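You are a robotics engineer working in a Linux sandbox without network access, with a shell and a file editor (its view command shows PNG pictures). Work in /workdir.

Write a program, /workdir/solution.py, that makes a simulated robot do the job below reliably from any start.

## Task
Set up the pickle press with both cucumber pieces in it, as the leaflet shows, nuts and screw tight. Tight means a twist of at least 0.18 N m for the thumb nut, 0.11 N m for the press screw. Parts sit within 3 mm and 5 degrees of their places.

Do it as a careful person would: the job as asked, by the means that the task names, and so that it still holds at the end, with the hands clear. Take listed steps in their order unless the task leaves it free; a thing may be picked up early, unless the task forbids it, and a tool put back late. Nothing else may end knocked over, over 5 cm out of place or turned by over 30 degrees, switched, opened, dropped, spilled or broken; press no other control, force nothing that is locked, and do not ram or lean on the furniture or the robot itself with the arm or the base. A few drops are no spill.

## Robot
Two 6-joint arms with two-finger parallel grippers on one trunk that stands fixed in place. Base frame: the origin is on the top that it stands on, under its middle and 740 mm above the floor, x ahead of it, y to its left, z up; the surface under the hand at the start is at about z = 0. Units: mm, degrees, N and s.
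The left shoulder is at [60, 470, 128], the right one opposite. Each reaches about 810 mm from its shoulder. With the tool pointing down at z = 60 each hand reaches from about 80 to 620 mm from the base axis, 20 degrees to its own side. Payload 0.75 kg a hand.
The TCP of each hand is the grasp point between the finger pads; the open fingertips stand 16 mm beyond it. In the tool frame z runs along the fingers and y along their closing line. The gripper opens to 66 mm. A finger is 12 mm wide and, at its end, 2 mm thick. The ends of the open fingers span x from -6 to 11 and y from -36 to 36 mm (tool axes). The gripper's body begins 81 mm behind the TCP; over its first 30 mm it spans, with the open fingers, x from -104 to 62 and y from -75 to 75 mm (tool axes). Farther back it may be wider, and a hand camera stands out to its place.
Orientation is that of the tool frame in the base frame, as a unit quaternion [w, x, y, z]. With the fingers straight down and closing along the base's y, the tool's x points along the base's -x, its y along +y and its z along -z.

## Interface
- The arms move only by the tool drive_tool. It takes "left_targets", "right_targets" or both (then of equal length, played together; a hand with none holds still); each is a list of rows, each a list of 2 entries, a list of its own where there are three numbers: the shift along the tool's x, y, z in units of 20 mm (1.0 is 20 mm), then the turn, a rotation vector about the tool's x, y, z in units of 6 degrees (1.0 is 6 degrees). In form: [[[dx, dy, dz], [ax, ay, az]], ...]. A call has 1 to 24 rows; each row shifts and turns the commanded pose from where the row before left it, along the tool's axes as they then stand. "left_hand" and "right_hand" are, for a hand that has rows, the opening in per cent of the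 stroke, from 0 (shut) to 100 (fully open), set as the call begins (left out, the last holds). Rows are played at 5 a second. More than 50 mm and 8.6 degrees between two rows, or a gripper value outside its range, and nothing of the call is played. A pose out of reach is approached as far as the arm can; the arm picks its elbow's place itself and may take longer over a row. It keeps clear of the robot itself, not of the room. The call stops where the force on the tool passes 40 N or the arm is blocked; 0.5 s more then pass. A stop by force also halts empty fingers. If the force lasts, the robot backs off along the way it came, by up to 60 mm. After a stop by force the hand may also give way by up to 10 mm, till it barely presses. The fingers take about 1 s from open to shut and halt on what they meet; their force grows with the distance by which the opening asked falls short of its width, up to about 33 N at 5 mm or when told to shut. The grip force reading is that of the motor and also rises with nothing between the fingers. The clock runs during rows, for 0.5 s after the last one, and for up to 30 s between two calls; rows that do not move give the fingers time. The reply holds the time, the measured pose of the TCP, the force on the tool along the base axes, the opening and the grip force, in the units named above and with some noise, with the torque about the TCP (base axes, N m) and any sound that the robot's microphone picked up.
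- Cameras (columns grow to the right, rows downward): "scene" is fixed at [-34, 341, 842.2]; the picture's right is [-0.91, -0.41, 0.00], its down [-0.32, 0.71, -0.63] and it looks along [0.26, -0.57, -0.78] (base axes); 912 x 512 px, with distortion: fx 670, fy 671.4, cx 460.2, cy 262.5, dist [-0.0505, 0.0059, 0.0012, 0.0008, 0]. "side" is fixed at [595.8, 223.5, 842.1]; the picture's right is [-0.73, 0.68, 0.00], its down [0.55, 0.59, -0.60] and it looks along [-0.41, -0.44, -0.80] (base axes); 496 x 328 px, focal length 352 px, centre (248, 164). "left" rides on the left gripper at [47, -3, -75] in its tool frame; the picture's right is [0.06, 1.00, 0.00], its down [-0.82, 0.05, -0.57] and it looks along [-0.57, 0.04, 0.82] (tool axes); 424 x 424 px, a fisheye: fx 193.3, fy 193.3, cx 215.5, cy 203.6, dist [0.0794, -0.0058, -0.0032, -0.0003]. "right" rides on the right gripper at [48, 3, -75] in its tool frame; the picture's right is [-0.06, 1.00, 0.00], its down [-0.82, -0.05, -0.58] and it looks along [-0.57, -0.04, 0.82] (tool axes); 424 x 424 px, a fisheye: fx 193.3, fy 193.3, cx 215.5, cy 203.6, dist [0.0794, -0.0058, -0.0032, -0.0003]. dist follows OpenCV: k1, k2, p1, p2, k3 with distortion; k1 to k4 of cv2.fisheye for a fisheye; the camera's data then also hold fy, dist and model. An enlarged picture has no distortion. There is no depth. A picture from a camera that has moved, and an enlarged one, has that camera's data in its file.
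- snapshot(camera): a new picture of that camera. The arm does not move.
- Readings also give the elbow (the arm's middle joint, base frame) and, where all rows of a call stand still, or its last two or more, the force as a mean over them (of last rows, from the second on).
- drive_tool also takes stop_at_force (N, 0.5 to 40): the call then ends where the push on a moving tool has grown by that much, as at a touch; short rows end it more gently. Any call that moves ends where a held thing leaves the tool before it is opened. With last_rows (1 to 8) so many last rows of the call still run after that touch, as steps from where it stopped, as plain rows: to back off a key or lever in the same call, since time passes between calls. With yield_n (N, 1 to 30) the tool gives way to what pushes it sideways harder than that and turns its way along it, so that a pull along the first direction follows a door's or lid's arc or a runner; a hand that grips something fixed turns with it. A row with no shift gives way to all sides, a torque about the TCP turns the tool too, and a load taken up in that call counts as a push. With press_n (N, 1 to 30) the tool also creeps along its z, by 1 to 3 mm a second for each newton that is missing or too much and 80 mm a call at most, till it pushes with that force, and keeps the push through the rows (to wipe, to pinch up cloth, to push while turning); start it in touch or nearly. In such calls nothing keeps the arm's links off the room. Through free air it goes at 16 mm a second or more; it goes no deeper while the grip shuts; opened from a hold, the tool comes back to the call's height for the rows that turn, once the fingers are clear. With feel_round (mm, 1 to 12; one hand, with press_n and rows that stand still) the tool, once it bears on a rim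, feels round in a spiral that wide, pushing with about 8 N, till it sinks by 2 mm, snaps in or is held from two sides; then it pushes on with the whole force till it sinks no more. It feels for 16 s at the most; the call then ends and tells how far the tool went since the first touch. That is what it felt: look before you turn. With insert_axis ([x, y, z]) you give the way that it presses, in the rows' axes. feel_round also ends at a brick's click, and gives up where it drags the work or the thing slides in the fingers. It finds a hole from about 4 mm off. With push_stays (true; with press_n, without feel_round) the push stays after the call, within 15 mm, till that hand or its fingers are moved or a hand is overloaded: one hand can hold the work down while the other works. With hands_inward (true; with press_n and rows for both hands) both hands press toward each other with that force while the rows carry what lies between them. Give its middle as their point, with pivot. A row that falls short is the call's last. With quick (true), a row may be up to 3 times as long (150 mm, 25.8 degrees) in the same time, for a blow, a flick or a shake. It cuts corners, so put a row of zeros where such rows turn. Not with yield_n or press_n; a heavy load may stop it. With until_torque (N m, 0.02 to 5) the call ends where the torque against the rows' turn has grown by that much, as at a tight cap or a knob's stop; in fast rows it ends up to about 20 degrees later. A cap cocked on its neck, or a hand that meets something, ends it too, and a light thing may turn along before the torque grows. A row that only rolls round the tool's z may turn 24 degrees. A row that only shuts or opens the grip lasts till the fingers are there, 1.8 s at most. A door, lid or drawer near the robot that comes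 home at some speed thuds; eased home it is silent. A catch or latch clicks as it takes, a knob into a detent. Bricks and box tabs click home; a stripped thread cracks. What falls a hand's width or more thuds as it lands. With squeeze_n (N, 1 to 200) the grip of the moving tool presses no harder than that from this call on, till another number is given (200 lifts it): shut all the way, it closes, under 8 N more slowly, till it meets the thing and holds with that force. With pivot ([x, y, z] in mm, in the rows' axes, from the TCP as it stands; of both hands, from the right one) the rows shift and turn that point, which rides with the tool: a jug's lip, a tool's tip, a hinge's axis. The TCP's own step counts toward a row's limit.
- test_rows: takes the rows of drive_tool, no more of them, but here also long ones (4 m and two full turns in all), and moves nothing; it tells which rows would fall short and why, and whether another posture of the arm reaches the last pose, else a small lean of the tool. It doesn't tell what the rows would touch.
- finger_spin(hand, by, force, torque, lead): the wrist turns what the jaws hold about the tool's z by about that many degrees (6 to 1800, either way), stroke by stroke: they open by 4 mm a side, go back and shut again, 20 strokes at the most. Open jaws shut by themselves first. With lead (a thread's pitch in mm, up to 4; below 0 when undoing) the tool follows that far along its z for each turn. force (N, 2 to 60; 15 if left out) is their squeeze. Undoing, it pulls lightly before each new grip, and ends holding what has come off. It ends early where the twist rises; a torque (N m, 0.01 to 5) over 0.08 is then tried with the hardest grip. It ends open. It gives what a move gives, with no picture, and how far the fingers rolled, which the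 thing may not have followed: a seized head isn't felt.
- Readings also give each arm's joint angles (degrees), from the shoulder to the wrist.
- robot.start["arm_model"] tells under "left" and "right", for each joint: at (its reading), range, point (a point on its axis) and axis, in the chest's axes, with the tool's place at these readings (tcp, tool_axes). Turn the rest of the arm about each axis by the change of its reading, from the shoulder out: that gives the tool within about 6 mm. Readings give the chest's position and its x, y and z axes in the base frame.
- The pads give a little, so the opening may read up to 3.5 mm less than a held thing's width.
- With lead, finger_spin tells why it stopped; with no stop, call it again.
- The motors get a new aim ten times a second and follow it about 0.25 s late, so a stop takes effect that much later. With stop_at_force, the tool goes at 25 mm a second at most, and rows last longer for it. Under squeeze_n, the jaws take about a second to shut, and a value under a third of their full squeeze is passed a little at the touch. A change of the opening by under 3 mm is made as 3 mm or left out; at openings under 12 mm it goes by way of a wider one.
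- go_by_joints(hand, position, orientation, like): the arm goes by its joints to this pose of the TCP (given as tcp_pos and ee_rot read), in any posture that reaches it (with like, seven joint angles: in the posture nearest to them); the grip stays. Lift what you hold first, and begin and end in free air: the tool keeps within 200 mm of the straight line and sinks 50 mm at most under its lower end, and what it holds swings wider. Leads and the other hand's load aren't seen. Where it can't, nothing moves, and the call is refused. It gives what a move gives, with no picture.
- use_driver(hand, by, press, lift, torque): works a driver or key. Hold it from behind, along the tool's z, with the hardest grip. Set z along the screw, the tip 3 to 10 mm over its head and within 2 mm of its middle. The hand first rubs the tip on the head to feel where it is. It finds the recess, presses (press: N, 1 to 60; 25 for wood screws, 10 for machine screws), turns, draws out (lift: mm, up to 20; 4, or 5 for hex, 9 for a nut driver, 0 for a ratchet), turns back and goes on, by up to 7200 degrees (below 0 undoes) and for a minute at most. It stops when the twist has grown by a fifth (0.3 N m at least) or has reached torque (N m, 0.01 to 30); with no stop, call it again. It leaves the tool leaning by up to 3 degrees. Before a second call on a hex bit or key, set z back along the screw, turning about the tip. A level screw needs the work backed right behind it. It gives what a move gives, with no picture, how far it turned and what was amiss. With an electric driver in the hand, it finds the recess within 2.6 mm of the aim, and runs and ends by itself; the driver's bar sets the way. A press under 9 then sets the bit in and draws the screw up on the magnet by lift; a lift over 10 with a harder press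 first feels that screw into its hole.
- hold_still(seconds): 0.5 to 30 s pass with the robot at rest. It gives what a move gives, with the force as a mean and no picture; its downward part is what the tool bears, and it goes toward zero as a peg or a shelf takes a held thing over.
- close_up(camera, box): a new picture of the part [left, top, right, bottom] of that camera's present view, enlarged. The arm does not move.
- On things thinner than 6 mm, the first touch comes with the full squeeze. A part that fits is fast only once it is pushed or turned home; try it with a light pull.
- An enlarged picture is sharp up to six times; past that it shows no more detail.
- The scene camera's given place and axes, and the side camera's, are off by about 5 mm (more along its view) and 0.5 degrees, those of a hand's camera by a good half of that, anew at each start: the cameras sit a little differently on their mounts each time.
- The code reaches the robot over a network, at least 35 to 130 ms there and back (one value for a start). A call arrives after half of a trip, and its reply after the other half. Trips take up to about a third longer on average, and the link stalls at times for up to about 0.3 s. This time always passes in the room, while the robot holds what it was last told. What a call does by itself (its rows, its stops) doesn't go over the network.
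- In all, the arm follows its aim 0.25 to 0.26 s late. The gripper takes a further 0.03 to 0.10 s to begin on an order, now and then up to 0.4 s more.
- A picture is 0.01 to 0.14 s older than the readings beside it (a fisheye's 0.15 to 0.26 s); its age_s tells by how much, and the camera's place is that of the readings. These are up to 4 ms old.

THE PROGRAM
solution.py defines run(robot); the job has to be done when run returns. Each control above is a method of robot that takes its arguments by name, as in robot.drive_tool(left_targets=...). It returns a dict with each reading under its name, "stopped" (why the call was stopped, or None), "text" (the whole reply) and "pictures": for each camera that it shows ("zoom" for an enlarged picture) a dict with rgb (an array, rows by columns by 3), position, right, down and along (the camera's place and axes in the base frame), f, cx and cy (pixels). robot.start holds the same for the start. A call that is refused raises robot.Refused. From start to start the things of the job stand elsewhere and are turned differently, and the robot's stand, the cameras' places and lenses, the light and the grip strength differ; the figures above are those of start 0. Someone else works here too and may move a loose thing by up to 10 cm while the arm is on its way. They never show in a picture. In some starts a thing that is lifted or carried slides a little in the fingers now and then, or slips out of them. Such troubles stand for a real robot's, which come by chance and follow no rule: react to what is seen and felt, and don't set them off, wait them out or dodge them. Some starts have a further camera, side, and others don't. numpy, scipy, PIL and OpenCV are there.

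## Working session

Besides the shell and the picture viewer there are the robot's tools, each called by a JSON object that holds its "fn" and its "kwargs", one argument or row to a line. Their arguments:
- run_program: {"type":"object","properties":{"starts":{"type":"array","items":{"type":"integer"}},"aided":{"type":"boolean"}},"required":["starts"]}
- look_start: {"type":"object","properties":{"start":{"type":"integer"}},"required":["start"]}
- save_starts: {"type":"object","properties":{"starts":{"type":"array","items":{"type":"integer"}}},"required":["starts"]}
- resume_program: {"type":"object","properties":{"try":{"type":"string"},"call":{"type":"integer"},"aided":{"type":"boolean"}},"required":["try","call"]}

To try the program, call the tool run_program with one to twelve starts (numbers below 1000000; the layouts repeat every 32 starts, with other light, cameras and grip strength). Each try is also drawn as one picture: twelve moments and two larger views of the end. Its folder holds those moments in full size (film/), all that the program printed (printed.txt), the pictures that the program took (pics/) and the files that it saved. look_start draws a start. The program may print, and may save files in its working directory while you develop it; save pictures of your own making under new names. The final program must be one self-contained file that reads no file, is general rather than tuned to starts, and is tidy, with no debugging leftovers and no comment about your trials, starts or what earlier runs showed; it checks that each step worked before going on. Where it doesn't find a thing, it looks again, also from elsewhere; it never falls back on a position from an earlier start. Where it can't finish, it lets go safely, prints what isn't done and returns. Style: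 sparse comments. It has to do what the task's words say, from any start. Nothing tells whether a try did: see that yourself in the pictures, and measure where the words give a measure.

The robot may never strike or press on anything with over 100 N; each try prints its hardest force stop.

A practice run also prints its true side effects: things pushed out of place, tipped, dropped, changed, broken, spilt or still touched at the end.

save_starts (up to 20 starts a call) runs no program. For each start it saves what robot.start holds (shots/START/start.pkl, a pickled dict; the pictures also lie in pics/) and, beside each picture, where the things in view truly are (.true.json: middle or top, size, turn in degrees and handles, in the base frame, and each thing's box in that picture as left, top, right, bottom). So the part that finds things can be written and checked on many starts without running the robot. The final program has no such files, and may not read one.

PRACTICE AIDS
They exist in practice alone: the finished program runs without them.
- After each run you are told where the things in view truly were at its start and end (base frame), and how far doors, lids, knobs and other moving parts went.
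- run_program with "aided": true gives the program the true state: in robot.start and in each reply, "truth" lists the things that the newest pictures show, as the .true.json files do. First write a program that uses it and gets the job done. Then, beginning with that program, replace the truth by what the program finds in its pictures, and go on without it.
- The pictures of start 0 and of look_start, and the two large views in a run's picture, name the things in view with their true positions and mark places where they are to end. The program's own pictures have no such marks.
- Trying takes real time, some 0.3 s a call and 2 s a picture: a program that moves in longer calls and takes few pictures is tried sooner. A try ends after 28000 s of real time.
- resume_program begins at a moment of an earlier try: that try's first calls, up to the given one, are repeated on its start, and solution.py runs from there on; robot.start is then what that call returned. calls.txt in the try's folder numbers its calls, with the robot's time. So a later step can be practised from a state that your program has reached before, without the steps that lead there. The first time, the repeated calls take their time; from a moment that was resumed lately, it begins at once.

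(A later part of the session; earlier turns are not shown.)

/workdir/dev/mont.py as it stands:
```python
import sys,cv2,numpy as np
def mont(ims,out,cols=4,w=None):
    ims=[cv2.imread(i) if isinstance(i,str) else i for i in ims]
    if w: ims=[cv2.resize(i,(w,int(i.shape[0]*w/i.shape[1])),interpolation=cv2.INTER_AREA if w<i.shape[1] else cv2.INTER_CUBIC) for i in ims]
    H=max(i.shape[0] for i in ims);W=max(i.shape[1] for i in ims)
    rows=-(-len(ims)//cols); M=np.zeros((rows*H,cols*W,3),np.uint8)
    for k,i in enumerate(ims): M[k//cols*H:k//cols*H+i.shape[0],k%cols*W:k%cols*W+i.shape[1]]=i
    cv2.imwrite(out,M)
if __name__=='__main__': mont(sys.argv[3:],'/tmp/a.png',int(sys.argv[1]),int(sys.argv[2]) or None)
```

{"fn": "run_program", "kwargs": {
  "starts": [216,217,218,219,220,221,222,223,224,225,226,227]
}}

```text
start 216: the program ran to its end; ended at 843 s after 511 calls; force stops 1, the hardest at 40 N; side effects: none; picture: runs/072_start216/film.png
truly, at the start (base frame, mm): enamel dish middle [470.0, 185.0, 25.0], turned 2.0 degrees; cucumber piece middle [154.0, 39.0, 15.0], turned 114.0 degrees; cucumber piece middle [443.0, 51.0, 15.0], turned -28.0 degrees; drop lid middle [433.0, -372.0, 15.0], turned 123.0 degrees; yoke bar middle [272.0, -104.0, 8.0], turned -91.0 degrees; thumb nut middle [143.0, -237.0, 8.0], turned -111.0 degrees; thumb nut middle [218.0, -379.0, 8.0], turned -35.0 degrees; press screw middle [146.0, -113.0, 21.0], turned -1.0 degrees; bamboo board middle [275.0, 95.0, 5.0], turned -90.0 degrees; press frame middle [395.0, -120.0, 62.0], turned -90.0 degrees; screw stand middle [300.0, -298.0, 11.0], turned -90.0 degrees; new cartridge middle [335.0, 300.0, 38.0], turned 90.0 degrees; leaflet middle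 [614.0, -120.0, 133.0], turned -90.0 degrees; lock knob middle [355.0, 470.0, 159.0], turned -90.0 degrees; sealing collar middle [355.0, 470.0, 116.0], turned -90.0 degrees; filter housing middle [355.0, 470.0, 87.0], turned 90.0 degrees
truly, at the end (base frame, mm): enamel dish middle [376.0, -123.0, 47.0], turned -84.0 degrees; cucumber piece middle [396.0, -117.0, 41.0], turned 96.0 degrees; cucumber piece middle [352.0, -129.0, 41.0], turned 96.0 degrees; drop lid middle [376.0, -123.0, 71.0], turned 97.0 degrees; yoke bar middle [375.0, -123.0, 100.0], turned -84.0 degrees; thumb nut middle [385.0, -212.0, 116.0], turned -154.0 degrees; thumb nut middle [366.0, -32.0, 116.0], turned -42.0 degrees; press screw middle [375.0, -123.0, 117.0], turned -58.0 degrees; lock knob middle [355.0, 470.0, 159.0], turned -90.0 degrees; filter housing middle [355.0, 470.0, 87.0], turned 90.0 degrees; stained cartridge middle [355.0, 470.0, 70.0], turned 90.0 degrees; new cartridge middle [335.0, 300.0, 38.0], turned 90.0 degrees; screw stand middle [300.0, -298.0, 11.0], turned -90.0 degrees; press frame middle [375.0, -122.0, 62.0], turned -84.0 degrees; leaflet middle [614.0, 500.0, 133.0], turned -90.0 degrees; steel tray middle [335.0, 660.0, 14.0], turned -90.0 degrees
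The pickle press is set up.

start 217: the program ran to its end; ended at 722 s after 441 calls; force stops 0; side effects: none; picture: runs/072_start217/film.png
truly, at the start (base frame, mm): enamel dish middle [354.0, 156.0, 25.0], turned 80.0 degrees; cucumber piece middle [108.0, 209.0, 15.0], turned -46.0 degrees; cucumber piece middle [223.0, 80.0, 21.0], turned -87.0 degrees; drop lid middle [374.0, -272.0, 15.0], turned -65.0 degrees; yoke bar middle [140.0, -90.0, 8.0], turned 55.0 degrees; thumb nut middle [100.0, -242.0, 8.0], turned 68.0 degrees; thumb nut middle [349.0, -390.0, 8.0], turned 30.0 degrees; press screw middle [168.0, -323.0, 21.0], turned -66.0 degrees; press frame middle [345.0, -70.0, 62.0], turned -90.0 degrees; screw stand middle [250.0, -248.0, 11.0], turned -90.0 degrees; bamboo board middle [192.0, 78.0, 5.0], turned -87.0 degrees; leaflet middle [571.0, -91.0, 133.0], turned -90.0 degrees; new cartridge middle [285.0, 350.0, 38.0], turned 90.0 degrees
truly, at the end (base frame, mm): enamel dish middle [349.0, -62.0, 47.0], turned 90.0 degrees; cucumber piece middle [373.0, -59.0, 41.0], turned -90.0 degrees; cucumber piece middle [326.0, -60.0, 41.0], turned -90.0 degrees; drop lid middle [350.0, -62.0, 71.0], turned -90.0 degrees; yoke bar middle [351.0, -61.0, 100.0], turned 90.0 degrees; thumb nut middle [350.0, -152.0, 116.0], turned -35.0 degrees; thumb nut middle [350.0, 28.0, 116.0], turned 67.0 degrees; press screw middle [351.0, -61.0, 117.0], turned -164.0 degrees; lock knob middle [305.0, 520.0, 159.0], turned -90.0 degrees; filter housing middle [305.0, 520.0, 87.0], turned 90.0 degrees; new cartridge middle [285.0, 350.0, 38.0], turned 90.0 degrees; stained cartridge middle [305.0, 520.0, 70.0], turned 90.0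 degrees; screw stand middle [250.0, -248.0, 11.0], turned -90.0 degrees; leaflet middle [563.0, 550.0, 133.0], turned -90.0 degrees; press frame middle [350.0, -62.0, 62.0], turned -90.0 degrees; steel tray middle [285.0, 710.0, 14.0], turned -90.0 degrees
The pickle press is set up.

start 218: the program ran to its end; ended at 818 s after 491 calls; force stops 0; side effects: none; picture: runs/072_start218/film.png
truly, at the start (base frame, mm): enamel dish middle [425.0, 135.0, 25.0], turned -141.0 degrees; cucumber piece middle [195.0, 208.0, 15.0], turned 148.0 degrees; cucumber piece middle [171.0, -54.0, 21.0], turned -114.0 degrees; drop lid middle [178.0, -330.0, 15.0], turned 5.0 degrees; yoke bar middle [283.0, -125.0, 8.0], turned 94.0 degrees; thumb nut middle [171.0, -187.0, 8.0], turned 167.0 degrees; thumb nut middle [371.0, -364.0, 8.0], turned 142.0 degrees; press screw middle [389.0, -481.0, 21.0], turned 105.0 degrees; press frame middle [395.0, -120.0, 62.0], turned -90.0 degrees; screw stand middle [300.0, -298.0, 11.0], turned -90.0 degrees; bamboo board middle [156.0, -14.0, 5.0], turned -114.0 degrees; new cartridge middle [335.0, 300.0, 38.0], turned 90.0 degrees; leaflet middle [614.0, -120.0, 133.0], turned -90.0 degrees; lock knob middle [355.0, 470.0, 159.0], turned -90.0 degrees; sealing collar middle [355.0, 470.0, 116.0], turned -90.0 degrees; filter housing middle [355.0, 470.0, 87.0], turned 90.0 degrees
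truly, at the end (base frame, mm): enamel dish middle [384.0, -124.0, 47.0], turned 91.0 degrees; cucumber piece middle [407.0, -122.0, 41.0], turned -89.0 degrees; cucumber piece middle [360.0, -124.0, 41.0], turned -89.0 degrees; drop lid middle [383.0, -124.0, 71.0], turned 91.0 degrees; yoke bar middle [385.0, -123.0, 100.0], turned 91.0 degrees; thumb nut middle [387.0, -213.0, 116.0], turned 113.0 degrees; thumb nut middle [383.0, -33.0, 116.0], turned 179.0 degrees; press screw middle [385.0, -123.0, 117.0], turned -50.0 degrees; lock knob middle [355.0, 470.0, 159.0], turned -90.0 degrees; filter housing middle [355.0, 470.0, 87.0], turned 90.0 degrees; stained cartridge middle [355.0, 470.0, 70.0], turned 90.0 degrees; new cartridge middle [335.0, 300.0, 38.0], turned 90.0 degrees; screw stand middle [300.0, -298.0, 11.0], turned -90.0 degrees; leaflet middle [614.0, 500.0, 133.0], turned -90.0 degrees; press frame middle [385.0, -123.0, 62.0], turned -89.0 degrees
The pickle press is set up.

start 219: the program ran to its end; ended at 813 s after 488 calls; force stops 0; side effects: none; picture: runs/072_start219/film.png
truly, at the start (base frame, mm): enamel dish middle [356.0, 135.0, 25.0], turned 78.0 degrees; cucumber piece middle [193.0, 54.0, 21.0], turned 92.0 degrees; cucumber piece middle [139.0, 109.0, 15.0], turned 75.0 degrees; drop lid middle [417.0, -415.0, 15.0], turned 131.0 degrees; yoke bar middle [202.0, -126.0, 8.0], turned -87.0 degrees; thumb nut middle [105.0, -328.0, 8.0], turned 104.0 degrees; thumb nut middle [133.0, -222.0, 8.0], turned 110.0 degrees; press screw middle [120.0, -3.0, 21.0], turned -19.0 degrees; bamboo board middle [225.0, 95.0, 5.0], turned -90.0 degrees; press frame middle [345.0, -120.0, 62.0], turned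 -90.0 degrees; leaflet middle [560.0, -99.0, 133.0], turned -93.0 degrees; new cartridge middle [285.0, 300.0, 38.0], turned 90.0 degrees; screw stand middle [250.0, -298.0, 11.0], turned -90.0 degrees; lock knob middle [305.0, 470.0, 159.0], turned -90.0 degrees; sealing collar middle [305.0, 470.0, 116.0], turned -90.0 degrees; filter housing middle [305.0, 470.0, 87.0], turned 90.0 degrees
truly, at the end (base frame, mm): enamel dish middle [340.0, -118.0, 47.0], turned 92.0 degrees; cucumber piece middle [319.0, -119.0, 41.0], turned 91.0 degrees; cucumber piece middle [364.0, -117.0, 41.0], turned 91.0 degrees; drop lid middle [340.0, -119.0, 71.0], turned -89.0 degrees; yoke bar middle [340.0, -118.0, 100.0], turned -88.0 degrees; thumb nut middle [338.0, -29.0, 116.0], turned 74.0 degrees; thumb nut middle [344.0, -209.0, 116.0], turned 56.0 degrees; press screw middle [340.0, -118.0, 117.0], turned -51.0 degrees; lock knob middle [305.0, 470.0, 159.0], turned -90.0 degrees; filter housing middle [305.0, 470.0, 87.0], turned 90.0 degrees; stained cartridge middle [305.0, 470.0, 70.0], turned 90.0 degrees; screw stand middle [250.0, -298.0, 11.0], turned -90.0 degrees; leaflet middle [564.0, 500.0, 133.0], turned -90.0 degrees; press frame middle [341.0, -119.0, 62.0], turned -88.0 degrees; steel tray middle [285.0, 660.0, 14.0], turned -90.0 degrees; bamboo board middle [225.0, 95.0, 5.0], turned -90.0 degrees
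The pickle press is set up.

start 220: the program ran to its end; ended at 790 s after 457 calls; force stops 0; side effects: none; picture: runs/072_start220/film.png
truly, at the start (base frame, mm): enamel dish middle [371.0, 115.0, 25.0], turned -1.0 degrees; cucumber piece middle [94.0, 202.0, 15.0], turned 37.0 degrees; cucumber piece middle [321.0, 231.0, 15.0], turned 151.0 degrees; drop lid middle [39.0, -233.0, 15.0], turned -7.0 degrees; yoke bar middle [117.0, -29.0, 8.0], turned -97.0 degrees; thumb nut middle [456.0, -357.0, 8.0], turned -65.0 degrees; thumb nut middle [187.0, -110.0, 8.0], turned 108.0 degrees; press screw middle [355.0, -264.0, 21.0], turned -41.0 degrees; new cartridge middle [285.0, 350.0, 38.0], turned 90.0 degrees; press frame middle [345.0, -70.0, 62.0], turned -90.0 degrees; bamboo board middle [225.0, 145.0, 5.0], turned -90.0 degrees; screw stand middle [250.0, -248.0, 11.0], turned -90.0 degrees; lock knob middle [305.0, 520.0, 159.0], turned -90.0 degrees; leaflet middle [568.0, -72.0, 133.0], turned -91.0 degrees; sealing collar middle [305.0, 520.0, 116.0], turned -90.0 degrees; filter housing middle [305.0, 520.0, 87.0], turned 90.0 degrees
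truly, at the end (base frame, mm): enamel dish middle [346.0, -66.0, 47.0], turned 90.0 degrees; cucumber piece middle [322.0, -64.0, 41.0], turned 90.0 degrees; cucumber piece middle [370.0, -63.0, 41.0], turned 90.0 degrees; drop lid middle [346.0, -67.0, 71.0], turned -90.0 degrees; yoke bar middle [348.0, -66.0, 100.0], turned -90.0 degrees; thumb nut middle [346.0, 23.0, 116.0], turned -81.0 degrees; thumb nut middle [348.0, -157.0, 116.0], turned 80.0 degrees; press screw middle [348.0, -66.0, 117.0], turned -151.0 degrees; lock knob middle [305.0, 520.0, 159.0], turned -90.0 degrees; filter housing middle [305.0, 520.0, 87.0], turned 90.0 degrees; stained cartridge middle [305.0, 520.0, 70.0], turned 90.0 degrees; new cartridge middle [285.0, 350.0, 38.0], turned 90.0 degrees; screw stand middle [250.0, -248.0, 11.0], turned -90.0 degrees; leaflet middle [563.0, 550.0, 133.0], turned -90.0 degrees; bamboo board middle [225.0, 145.0, 5.0], turned -90.0 degrees; steel tray middle [285.0, 710.0, 14.0], turned -90.0 degrees
The pickle press is set up.

start 221: the program ran to its end; ended at 715 s after 430 calls; force stops 0; side effects: none; picture: runs/072_start221/film.png
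truly, at the start (base frame, mm): enamel dish middle [425.0, 71.0, 25.0], turned 172.0 degrees; cucumber piece middle [277.0, 60.0, 21.0], turned 87.0 degrees; cucumber piece middle [149.0, 128.0, 15.0], turned -14.0 degrees; drop lid middle [441.0, -316.0, 15.0], turned -71.0 degrees; yoke bar middle [221.0, -89.0, 8.0], turned -91.0 degrees; thumb nut middle [185.0, -306.0, 8.0], turned -162.0 degrees; thumb nut middle [245.0, -486.0, 8.0], turned -89.0 degrees; press screw middle [365.0, -452.0, 21.0], turned -79.0 degrees; bamboo board middle [276.0, 102.0, 5.0], turned -88.0 degrees; press frame middle [395.0, -120.0, 62.0], turned -90.0 degrees; screw stand middle [300.0, -298.0, 11.0], turned -90.0 degrees; new cartridge middle [335.0, 300.0, 38.0], turned 90.0 degrees; leaflet middle [614.0, -120.0, 133.0], turned -90.0 degrees
truly, at the end (base frame, mm): enamel dish middle [391.0, -116.0, 47.0], turned 90.0 degrees; cucumber piece middle [370.0, -117.0, 41.0], turned 89.0 degrees; cucumber piece middle [415.0, -113.0, 41.0], turned -90.0 degrees; drop lid middle [391.0, -117.0, 71.0], turned -90.0 degrees; yoke bar middle [392.0, -117.0, 100.0], turned -90.0 degrees; thumb nut middle [392.0, -27.0, 116.0], turned -166.0 degrees; thumb nut middle [391.0, -207.0, 116.0], turned -61.0 degrees; press screw middle [392.0, -117.0, 117.0], turned 179.0 degrees; filter housing middle [355.0, 470.0, 87.0], turned 90.0 degrees; stained cartridge middle [355.0, 470.0, 70.0], turned 90.0 degrees; new cartridge middle [335.0, 300.0, 38.0], turned 90.0 degrees; screw stand middle [300.0, -298.0, 11.0], turned -90.0 degrees; leaflet middle [614.0, 500.0, 133.0], turned -90.0 degrees; press frame middle [392.0, -117.0, 62.0], turned -90.0 degrees; bamboo board middle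 [276.0, 102.0, 5.0], turned -88.0 degrees
The pickle press is set up.

start 222: the program ran to its end; ended at 740 s after 446 calls; force stops 0; side effects: none; picture: runs/072_start222/film.png
truly, at the start (base frame, mm): enamel dish middle [423.0, 137.0, 25.0], turned -84.0 degrees; cucumber piece middle [157.0, 26.0, 15.0], turned -131.0 degrees; cucumber piece middle [120.0, 166.0, 15.0], turned -14.0 degrees; drop lid middle [516.0, -350.0, 15.0], turned -101.0 degrees; yoke bar middle [168.0, -110.0, 8.0], turned -162.0 degrees; thumb nut middle [265.0, -496.0, 8.0], turned -72.0 degrees; thumb nut middle [274.0, -391.0, 8.0], turned 52.0 degrees; press screw middle [390.0, -410.0, 21.0], turned -74.0 degrees; bamboo board middle [275.0, 95.0, 5.0], turned -90.0 degrees; new cartridge middle [335.0, 300.0, 38.0], turned 90.0 degrees; press frame middle [395.0, -120.0, 62.0], turned -90.0 degrees; leaflet middle [595.0, -43.0, 133.0], turned -92.0 degrees; screw stand middle [300.0, -298.0, 11.0], turned -90.0 degrees; lock knob middle [355.0, 470.0, 159.0], turned -90.0 degrees; sealing collar middle [355.0, 470.0, 116.0], turned -90.0 degrees; filter housing middle [355.0, 470.0, 87.0], turned 90.0 degrees
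truly, at the end (base frame, mm): enamel dish middle [390.0, -121.0, 47.0], turned -88.0 degrees; cucumber piece middle [367.0, -122.0, 41.0], turned -87.0 degrees; cucumber piece middle [413.0, -120.0, 41.0], turned -88.0 degrees; drop lid middle [389.0, -121.0, 71.0], turned -89.0 degrees; yoke bar middle [390.0, -123.0, 100.0], turned -88.0 degrees; thumb nut middle [394.0, -211.0, 116.0], turned -97.0 degrees; thumb nut middle [388.0, -32.0, 116.0], turned -14.0 degrees; press screw middle [390.0, -123.0, 117.0], turned -48.0 degrees; lock knob middle [355.0, 470.0, 159.0], turned -90.0 degrees; filter housing middle [355.0, 470.0, 87.0], turned 90.0 degrees; stained cartridge middle [355.0, 470.0, 70.0], turned 90.0 degrees; new cartridge middle [335.0, 300.0, 38.0], turned 90.0 degrees; screw stand middle [300.0, -298.0, 11.0], turned -90.0 degrees; leaflet middle [614.0, 500.0, 133.0], turned -90.0 degrees; press frame middle [391.0, -122.0, 62.0], turned -88.0 degrees; steel tray middle [335.0, 660.0, 14.0], turned -90.0 degrees
The pickle press is set up.

start 223: the program ran to its end; ended at 735 s after 432 calls; force stops 0; side effects: none; picture: runs/072_start223/film.png
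truly, at the start (base frame, mm): enamel dish middle [444.0, 149.0, 25.0], turned -85.0 degrees; cucumber piece middle [264.0, 93.0, 21.0], turned -91.0 degrees; cucumber piece middle [219.0, -137.0, 15.0], turned 112.0 degrees; drop lid middle [154.0, -318.0, 15.0], turned -79.0 degrees; yoke bar middle [97.0, -35.0, 8.0], turned -89.0 degrees; thumb nut middle [314.0, -408.0, 8.0], turned -14.0 degrees; thumb nut middle [381.0, -525.0, 8.0], turned 115.0 degrees; press screw middle [433.0, -416.0, 21.0], turned -39.0 degrees; lock knob middle [355.0, 470.0, 159.0], turned -90.0 degrees; filter housing middle [355.0, 470.0, 87.0], turned 90.0 degrees; leaflet middle [614.0, 500.0, 133.0], turned -90.0 degrees; new cartridge middle [335.0, 300.0, 38.0], turned 90.0 degrees; screw stand middle [300.0, -298.0, 11.0], turned -90.0 degrees; steel tray middle [335.0, 660.0, 14.0], turned -90.0 degrees; leaflet middle [583.0, -162.0, 133.0], turned -90.0 degrees; press frame middle [395.0, -120.0, 62.0], turned -90.0 degrees
truly, at the end (base frame, mm): enamel dish middle [384.0, -120.0, 47.0], turned -88.0 degrees; cucumber piece middle [362.0, -123.0, 41.0], turned -89.0 degrees; cucumber piece middle [408.0, -122.0, 41.0], turned 92.0 degrees; drop lid middle [385.0, -121.0, 71.0], turned -88.0 degrees; yoke bar middle [384.0, -121.0, 100.0], turned -88.0 degrees; thumb nut middle [388.0, -210.0, 116.0], turned -37.0 degrees; thumb nut middle [381.0, -30.0, 116.0], turned 130.0 degrees; press screw middle [384.0, -121.0, 117.0], turned 178.0 degrees; new cartridge middle [335.0, 300.0, 38.0], turned 90.0 degrees; screw stand middle [300.0, -298.0, 11.0], turned -90.0 degrees; leaflet middle [614.0, 500.0, 133.0], turned -90.0 degrees; press frame middle [385.0, -120.0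, 62.0], turned -88.0 degrees; bamboo board middle [295.0, 92.0, 5.0], turned -91.0 degrees; leaflet middle [583.0, -162.0, 133.0], turned -90.0 degrees
The pickle press is set up.

start 224: the program ran to its end; ended at 789 s after 474 calls; force stops 0; side effects: none; picture: runs/072_start224/film.png
truly, at the start (base frame, mm): enamel dish middle [412.0, 57.0, 25.0], turned 92.0 degrees; cucumber piece middle [198.0, -188.0, 15.0], turned -81.0 degrees; cucumber piece middle [219.0, -11.0, 21.0], turned -105.0 degrees; drop lid middle [370.0, -448.0, 15.0], turned 161.0 degrees; yoke bar middle [269.0, -195.0, 8.0], turned -83.0 degrees; thumb nut middle [164.0, -303.0, 8.0], turned -12.0 degrees; thumb nut middle [147.0, -366.0, 8.0], turned 79.0 degrees; press screw middle [388.0, -335.0, 21.0], turned -5.0 degrees; bamboo board middle [189.0, -3.0, 5.0], turned -105.0 degrees; press frame middle [395.0, -170.0, 62.0], turned -90.0 degrees; screw stand middle [300.0, -348.0, 11.0], turned -90.0 degrees; new cartridge middle [335.0, 250.0, 38.0], turned 90.0 degrees; leaflet middle [582.0, -160.0, 133.0], turned -92.0 degrees; lock knob middle [355.0, 420.0, 159.0], turned -90.0 degrees; sealing collar middle [355.0, 420.0, 116.0], turned -90.0 degrees
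truly, at the end (base frame, mm): enamel dish middle [389.0, -169.0, 47.0], turned 92.0 degrees; cucumber piece middle [412.0, -165.0, 41.0], turned -88.0 degrees; cucumber piece middle [364.0, -172.0, 41.0], turned -88.0 degrees; drop lid middle [389.0, -168.0, 71.0], turned -88.0 degrees; yoke bar middle [390.0, -168.0, 100.0], turned -87.0 degrees; thumb nut middle [393.0, -259.0, 116.0], turned -110.0 degrees; thumb nut middle [386.0, -79.0, 116.0], turned 73.0 degrees; press screw middle [390.0, -168.0, 117.0], turned -116.0 degrees; lock knob middle [355.0, 420.0, 159.0], turned -90.0 degrees; filter housing middle [355.0, 420.0, 87.0], turned 90.0 degrees; stained cartridge middle [355.0, 420.0, 70.0], turned 90.0 degrees; screw stand middle [300.0, -348.0, 11.0], turned -90.0 degrees; new cartridge middle [335.0, 250.0, 38.0], turned 90.0 degrees; steel tray middle [335.0, 610.0, 14.0], turned -90.0 degrees; press frame middle [390.0, -169.0, 62.0], turned -87.0 degrees; leaflet middle [614.0, 450.0, 133.0], turned -90.0 degrees
The pickle press is set up.

start 225: the program ran to its end; ended at 800 s after 455 calls; force stops 0; side effects: none; picture: runs/072_start225/film.png
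truly, at the start (base frame, mm): enamel dish middle [323.0, 177.0, 25.0], turned -119.0 degrees; cucumber piece middle [42.0, 169.0, 18.0], turned -164.0 degrees; cucumber piece middle [152.0, 192.0, 22.0], turned -39.0 degrees; drop lid middle [340.0, -340.0, 15.0], turned -84.0 degrees; yoke bar middle [126.0, 14.0, 8.0], turned 65.0 degrees; thumb nut middle [158.0, -370.0, 8.0], turned -143.0 degrees; thumb nut middle [13.0, -309.0, 8.0], turned -44.0 degrees; press screw middle [79.0, -168.0, 21.0], turned -45.0 degrees; new cartridge middle [235.0, 350.0, 38.0], turned 90.0 degrees; bamboo board middle [133.0, 215.0, 5.0], turned -53.0 degrees; press frame middle [295.0, -70.0, 62.0], turned -90.0 degrees; leaflet middle [517.0, -62.0, 133.0], turned -91.0 degrees; lock knob middle [255.0, 520.0, 159.0], turned -117.0 degrees; sealing collar middle [255.0, 520.0, 116.0], turned -90.0 degrees; screw stand middle [200.0, -248.0, 11.0], turned -90.0 degrees; filter housing middle [256.0, 521.0, 87.0], turned 107.0 degrees
truly, at the end (base frame, mm): enamel dish middle [295.0, -67.0, 47.0], turned -93.0 degrees; cucumber piece middle [270.0, -66.0, 41.0], turned -93.0 degrees; cucumber piece middle [319.0, -67.0, 41.0], turned -93.0 degrees; drop lid middle [295.0, -66.0, 71.0], turned -93.0 degrees; yoke bar middle [296.0, -67.0, 100.0], turned 87.0 degrees; thumb nut middle [300.0, 22.0, 116.0], turned -154.0 degrees; thumb nut middle [291.0, -157.0, 116.0], turned -57.0 degrees; press screw middle [296.0, -67.0, 117.0], turned -138.0 degrees; lock knob middle [255.0, 520.0, 159.0], turned -117.0 degrees; filter housing middle [256.0, 521.0, 87.0], turned 107.0 degrees; stained cartridge middle [255.0, 520.0, 70.0], turned 90.0 degrees; new cartridge middle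 [235.0, 350.0, 38.0], turned 90.0 degrees; screw stand middle [200.0, -248.0, 11.0], turned -90.0 degrees; leaflet middle [514.0, 550.0, 133.0], turned -90.0 degrees; bamboo board middle [133.0, 215.0, 5.0], turned -53.0 degrees; press frame middle [295.0, -68.0, 62.0], turned -93.0 degrees
The pickle press is set up.

start 226: the program ran to its end; ended at 827 s after 495 calls; force stops 0; side effects: none; picture: runs/072_start226/film.png
truly, at the start (base frame, mm): enamel dish middle [359.0, 136.0, 25.0], turned -88.0 degrees; cucumber piece middle [26.0, 130.0, 15.0], turned 152.0 degrees; cucumber piece middle [293.0, 252.0, 15.0], turned -162.0 degrees; drop lid middle [425.0, -290.0, 15.0], turned -7.0 degrees; yoke bar middle [222.0, -81.0, 8.0], turned -78.0 degrees; thumb nut middle [103.0, -110.0, 8.0], turned -40.0 degrees; thumb nut middle [234.0, -362.0, 8.0], turned -5.0 degrees; press screw middle [148.0, -254.0, 21.0], turned 162.0 degrees; leaflet middle [549.0, 14.0, 133.0], turned -86.0 degrees; bamboo board middle [225.0, 145.0, 5.0], turned -90.0 degrees; press frame middle [345.0, -70.0, 62.0], turned -90.0 degrees; screw stand middle [250.0, -248.0, 11.0], turned -90.0 degrees; new cartridge middle [285.0, 350.0, 38.0], turned 90.0 degrees
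truly, at the end (base frame, mm): enamel dish middle [345.0, -66.0, 47.0], turned -90.0 degrees; cucumber piece middle [369.0, -63.0, 41.0], turned 90.0 degrees; cucumber piece middle [321.0, -65.0, 41.0], turned 90.0 degrees; drop lid middle [346.0, -66.0, 71.0], turned -90.0 degrees; yoke bar middle [346.0, -67.0, 100.0], turned -90.0 degrees; thumb nut middle [345.0, 23.0, 116.0], turned -11.0 degrees; thumb nut middle [345.0, -157.0, 116.0], turned -22.0 degrees; press screw middle [346.0, -67.0, 117.0], turned -105.0 degrees; new cartridge middle [285.0, 350.0, 38.0], turned 90.0 degrees; screw stand middle [250.0, -248.0, 11.0], turned -90.0 degrees; leaflet middle [563.0, 550.0, 133.0], turned -90.0 degrees; bamboo board middle [225.0, 145.0, 5.0], turned -90.0 degrees; press frame middle [345.0, -67.0, 62.0], turned -90.0 degrees
The pickle press is set up.

start 227: the program ran to its end; ended at 983 s after 579 calls; force stops 0; side effects: none; picture: runs/072_start227/film.png
truly, at the start (base frame, mm): enamel dish middle [447.0, 219.0, 25.0], turned 10.0 degrees; cucumber piece middle [245.0, 263.0, 15.0], turned -2.0 degrees; cucumber piece middle [350.0, 109.0, 15.0], turned 171.0 degrees; drop lid middle [298.0, -360.0, 15.0], turned 17.0 degrees; yoke bar middle [235.0, -72.0, 8.0], turned -90.0 degrees; thumb nut middle [133.0, -34.0, 8.0], turned 127.0 degrees; thumb nut middle [103.0, -342.0, 8.0], turned 59.0 degrees; press screw middle [128.0, -222.0, 21.0], turned 118.0 degrees; leaflet middle [552.0, -112.0, 133.0], turned -90.0 degrees; screw stand middle [250.0, -248.0, 11.0], turned -90.0 degrees; bamboo board middle [225.0, 145.0, 5.0], turned -90.0 degrees; press frame middle [345.0, -70.0, 62.0], turned -90.0 degrees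; new cartridge middle [285.0, 350.0, 38.0], turned 90.0 degrees; lock knob middle [305.0, 520.0, 159.0], turned -90.0 degrees; filter housing middle [305.0, 520.0, 87.0], turned 90.0 degrees; stained cartridge middle [305.0, 520.0, 70.0], turned 90.0 degrees
truly, at the end (base frame, mm): enamel dish middle [351.0, -59.0, 47.0], turned -87.0 degrees; cucumber piece middle [330.0, -58.0, 41.0], turned -87.0 degrees; cucumber piece middle [375.0, -53.0, 41.0], turned -87.0 degrees; drop lid middle [351.0, -58.0, 71.0], turned 93.0 degrees; yoke bar middle [351.0, -59.0, 100.0], turned -87.0 degrees; thumb nut middle [357.0, -148.0, 116.0], turned 65.0 degrees; thumb nut middle [347.0, 31.0, 116.0], turned 90.0 degrees; press screw middle [351.0, -59.0, 117.0], turned -147.0 degrees; lock knob middle [305.0, 520.0, 159.0], turned -90.0 degrees; filter housing middle [305.0, 520.0, 87.0], turned 90.0 degrees; stained cartridge middle [305.0, 520.0, 70.0], turned 90.0 degrees; new cartridge middle [285.0, 350.0, 38.0], turned 90.0 degrees; screw stand middle [250.0, -248.0, 11.0], turned -90.0 degrees; leaflet middle [564.0, 550.0, 133.0], turned -90.0 degrees; bamboo board middle [225.0, 145.0, 5.0], turned -90.0 degrees; leaflet middle [552.0, -112.0, 133.0], turned -90.0 degrees
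The pickle press is set up.
```

```bash
cd /workdir; ls; ls runs | tail -15; ls runs/072_start216; wc -l solution.py; cat runs/072_start216/printed.txt; cat /tmp/mont.py
```

```text
dev
pics
runs
shots
solution.py
src
start0
071_start89
071_start92
071_start95
072_start216
072_start217
072_start218
072_start219
072_start220
072_start221
072_start222
072_start223
072_start224
072_start225
072_start226
072_start227
calls.txt
film
film.png
pics
printed.txt
solution.py
2095 solution.py
The pickle press is set up.
import sys,glob,os
from PIL import Image, ImageDraw
run=sys.argv[1]; lo,hi=int(sys.argv[2]),int(sys.argv[3]); cols=int(sys.argv[4])
fs=[f for f in sorted(glob.glob(f'runs/{run}/pics/*.png')) if lo<=int(os.path.basename(f).split('_')[0])<=hi]
S=318
rows=(len(fs)+cols-1)//cols
im=Image.new('RGB',(cols*S,rows*S))
d=ImageDraw.Draw(im)
for i,f in enumerate(fs):
    a=Image.open(f).convert('RGB'); a.thumbnail((S,S)); im.paste(a,(i%cols*S,i//cols*S)); d.text((i%cols*S+3,i//cols*S+3),os.path.basename(f),fill=(255,255,0))
im.save('/tmp/a.png')
```

```bash
cd /workdir; for d in runs/072_start*; do echo "== $d"; cat $d/printed.txt; tail -1 $d/calls.txt; done
```

```text
== runs/072_start216
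The pickle press is set up.
511 843.1 s drive_tool
== runs/072_start217
The pickle press is set up.
441 721.9 s drive_tool
== runs/072_start218
The pickle press is set up.
491 818.2 s drive_tool
== runs/072_start219
The pickle press is set up.
488 812.9 s drive_tool
== runs/072_start220
The pickle press is set up.
457 790.4 s drive_tool
== runs/072_start221
The pickle press is set up.
430 714.5 s drive_tool
== runs/072_start222
The pickle press is set up.
446 740.2 s drive_tool
== runs/072_start223
The pickle press is set up.
432 734.7 s drive_tool
== runs/072_start224
The pickle press is set up.
474 788.6 s drive_tool
== runs/072_start225
The pickle press is set up.
455 799.5 s drive_tool
== runs/072_start226
The pickle press is set up.
495 827.0 s drive_tool
== runs/072_start227
The pickle press is set up.
579 982.8 s drive_tool
```

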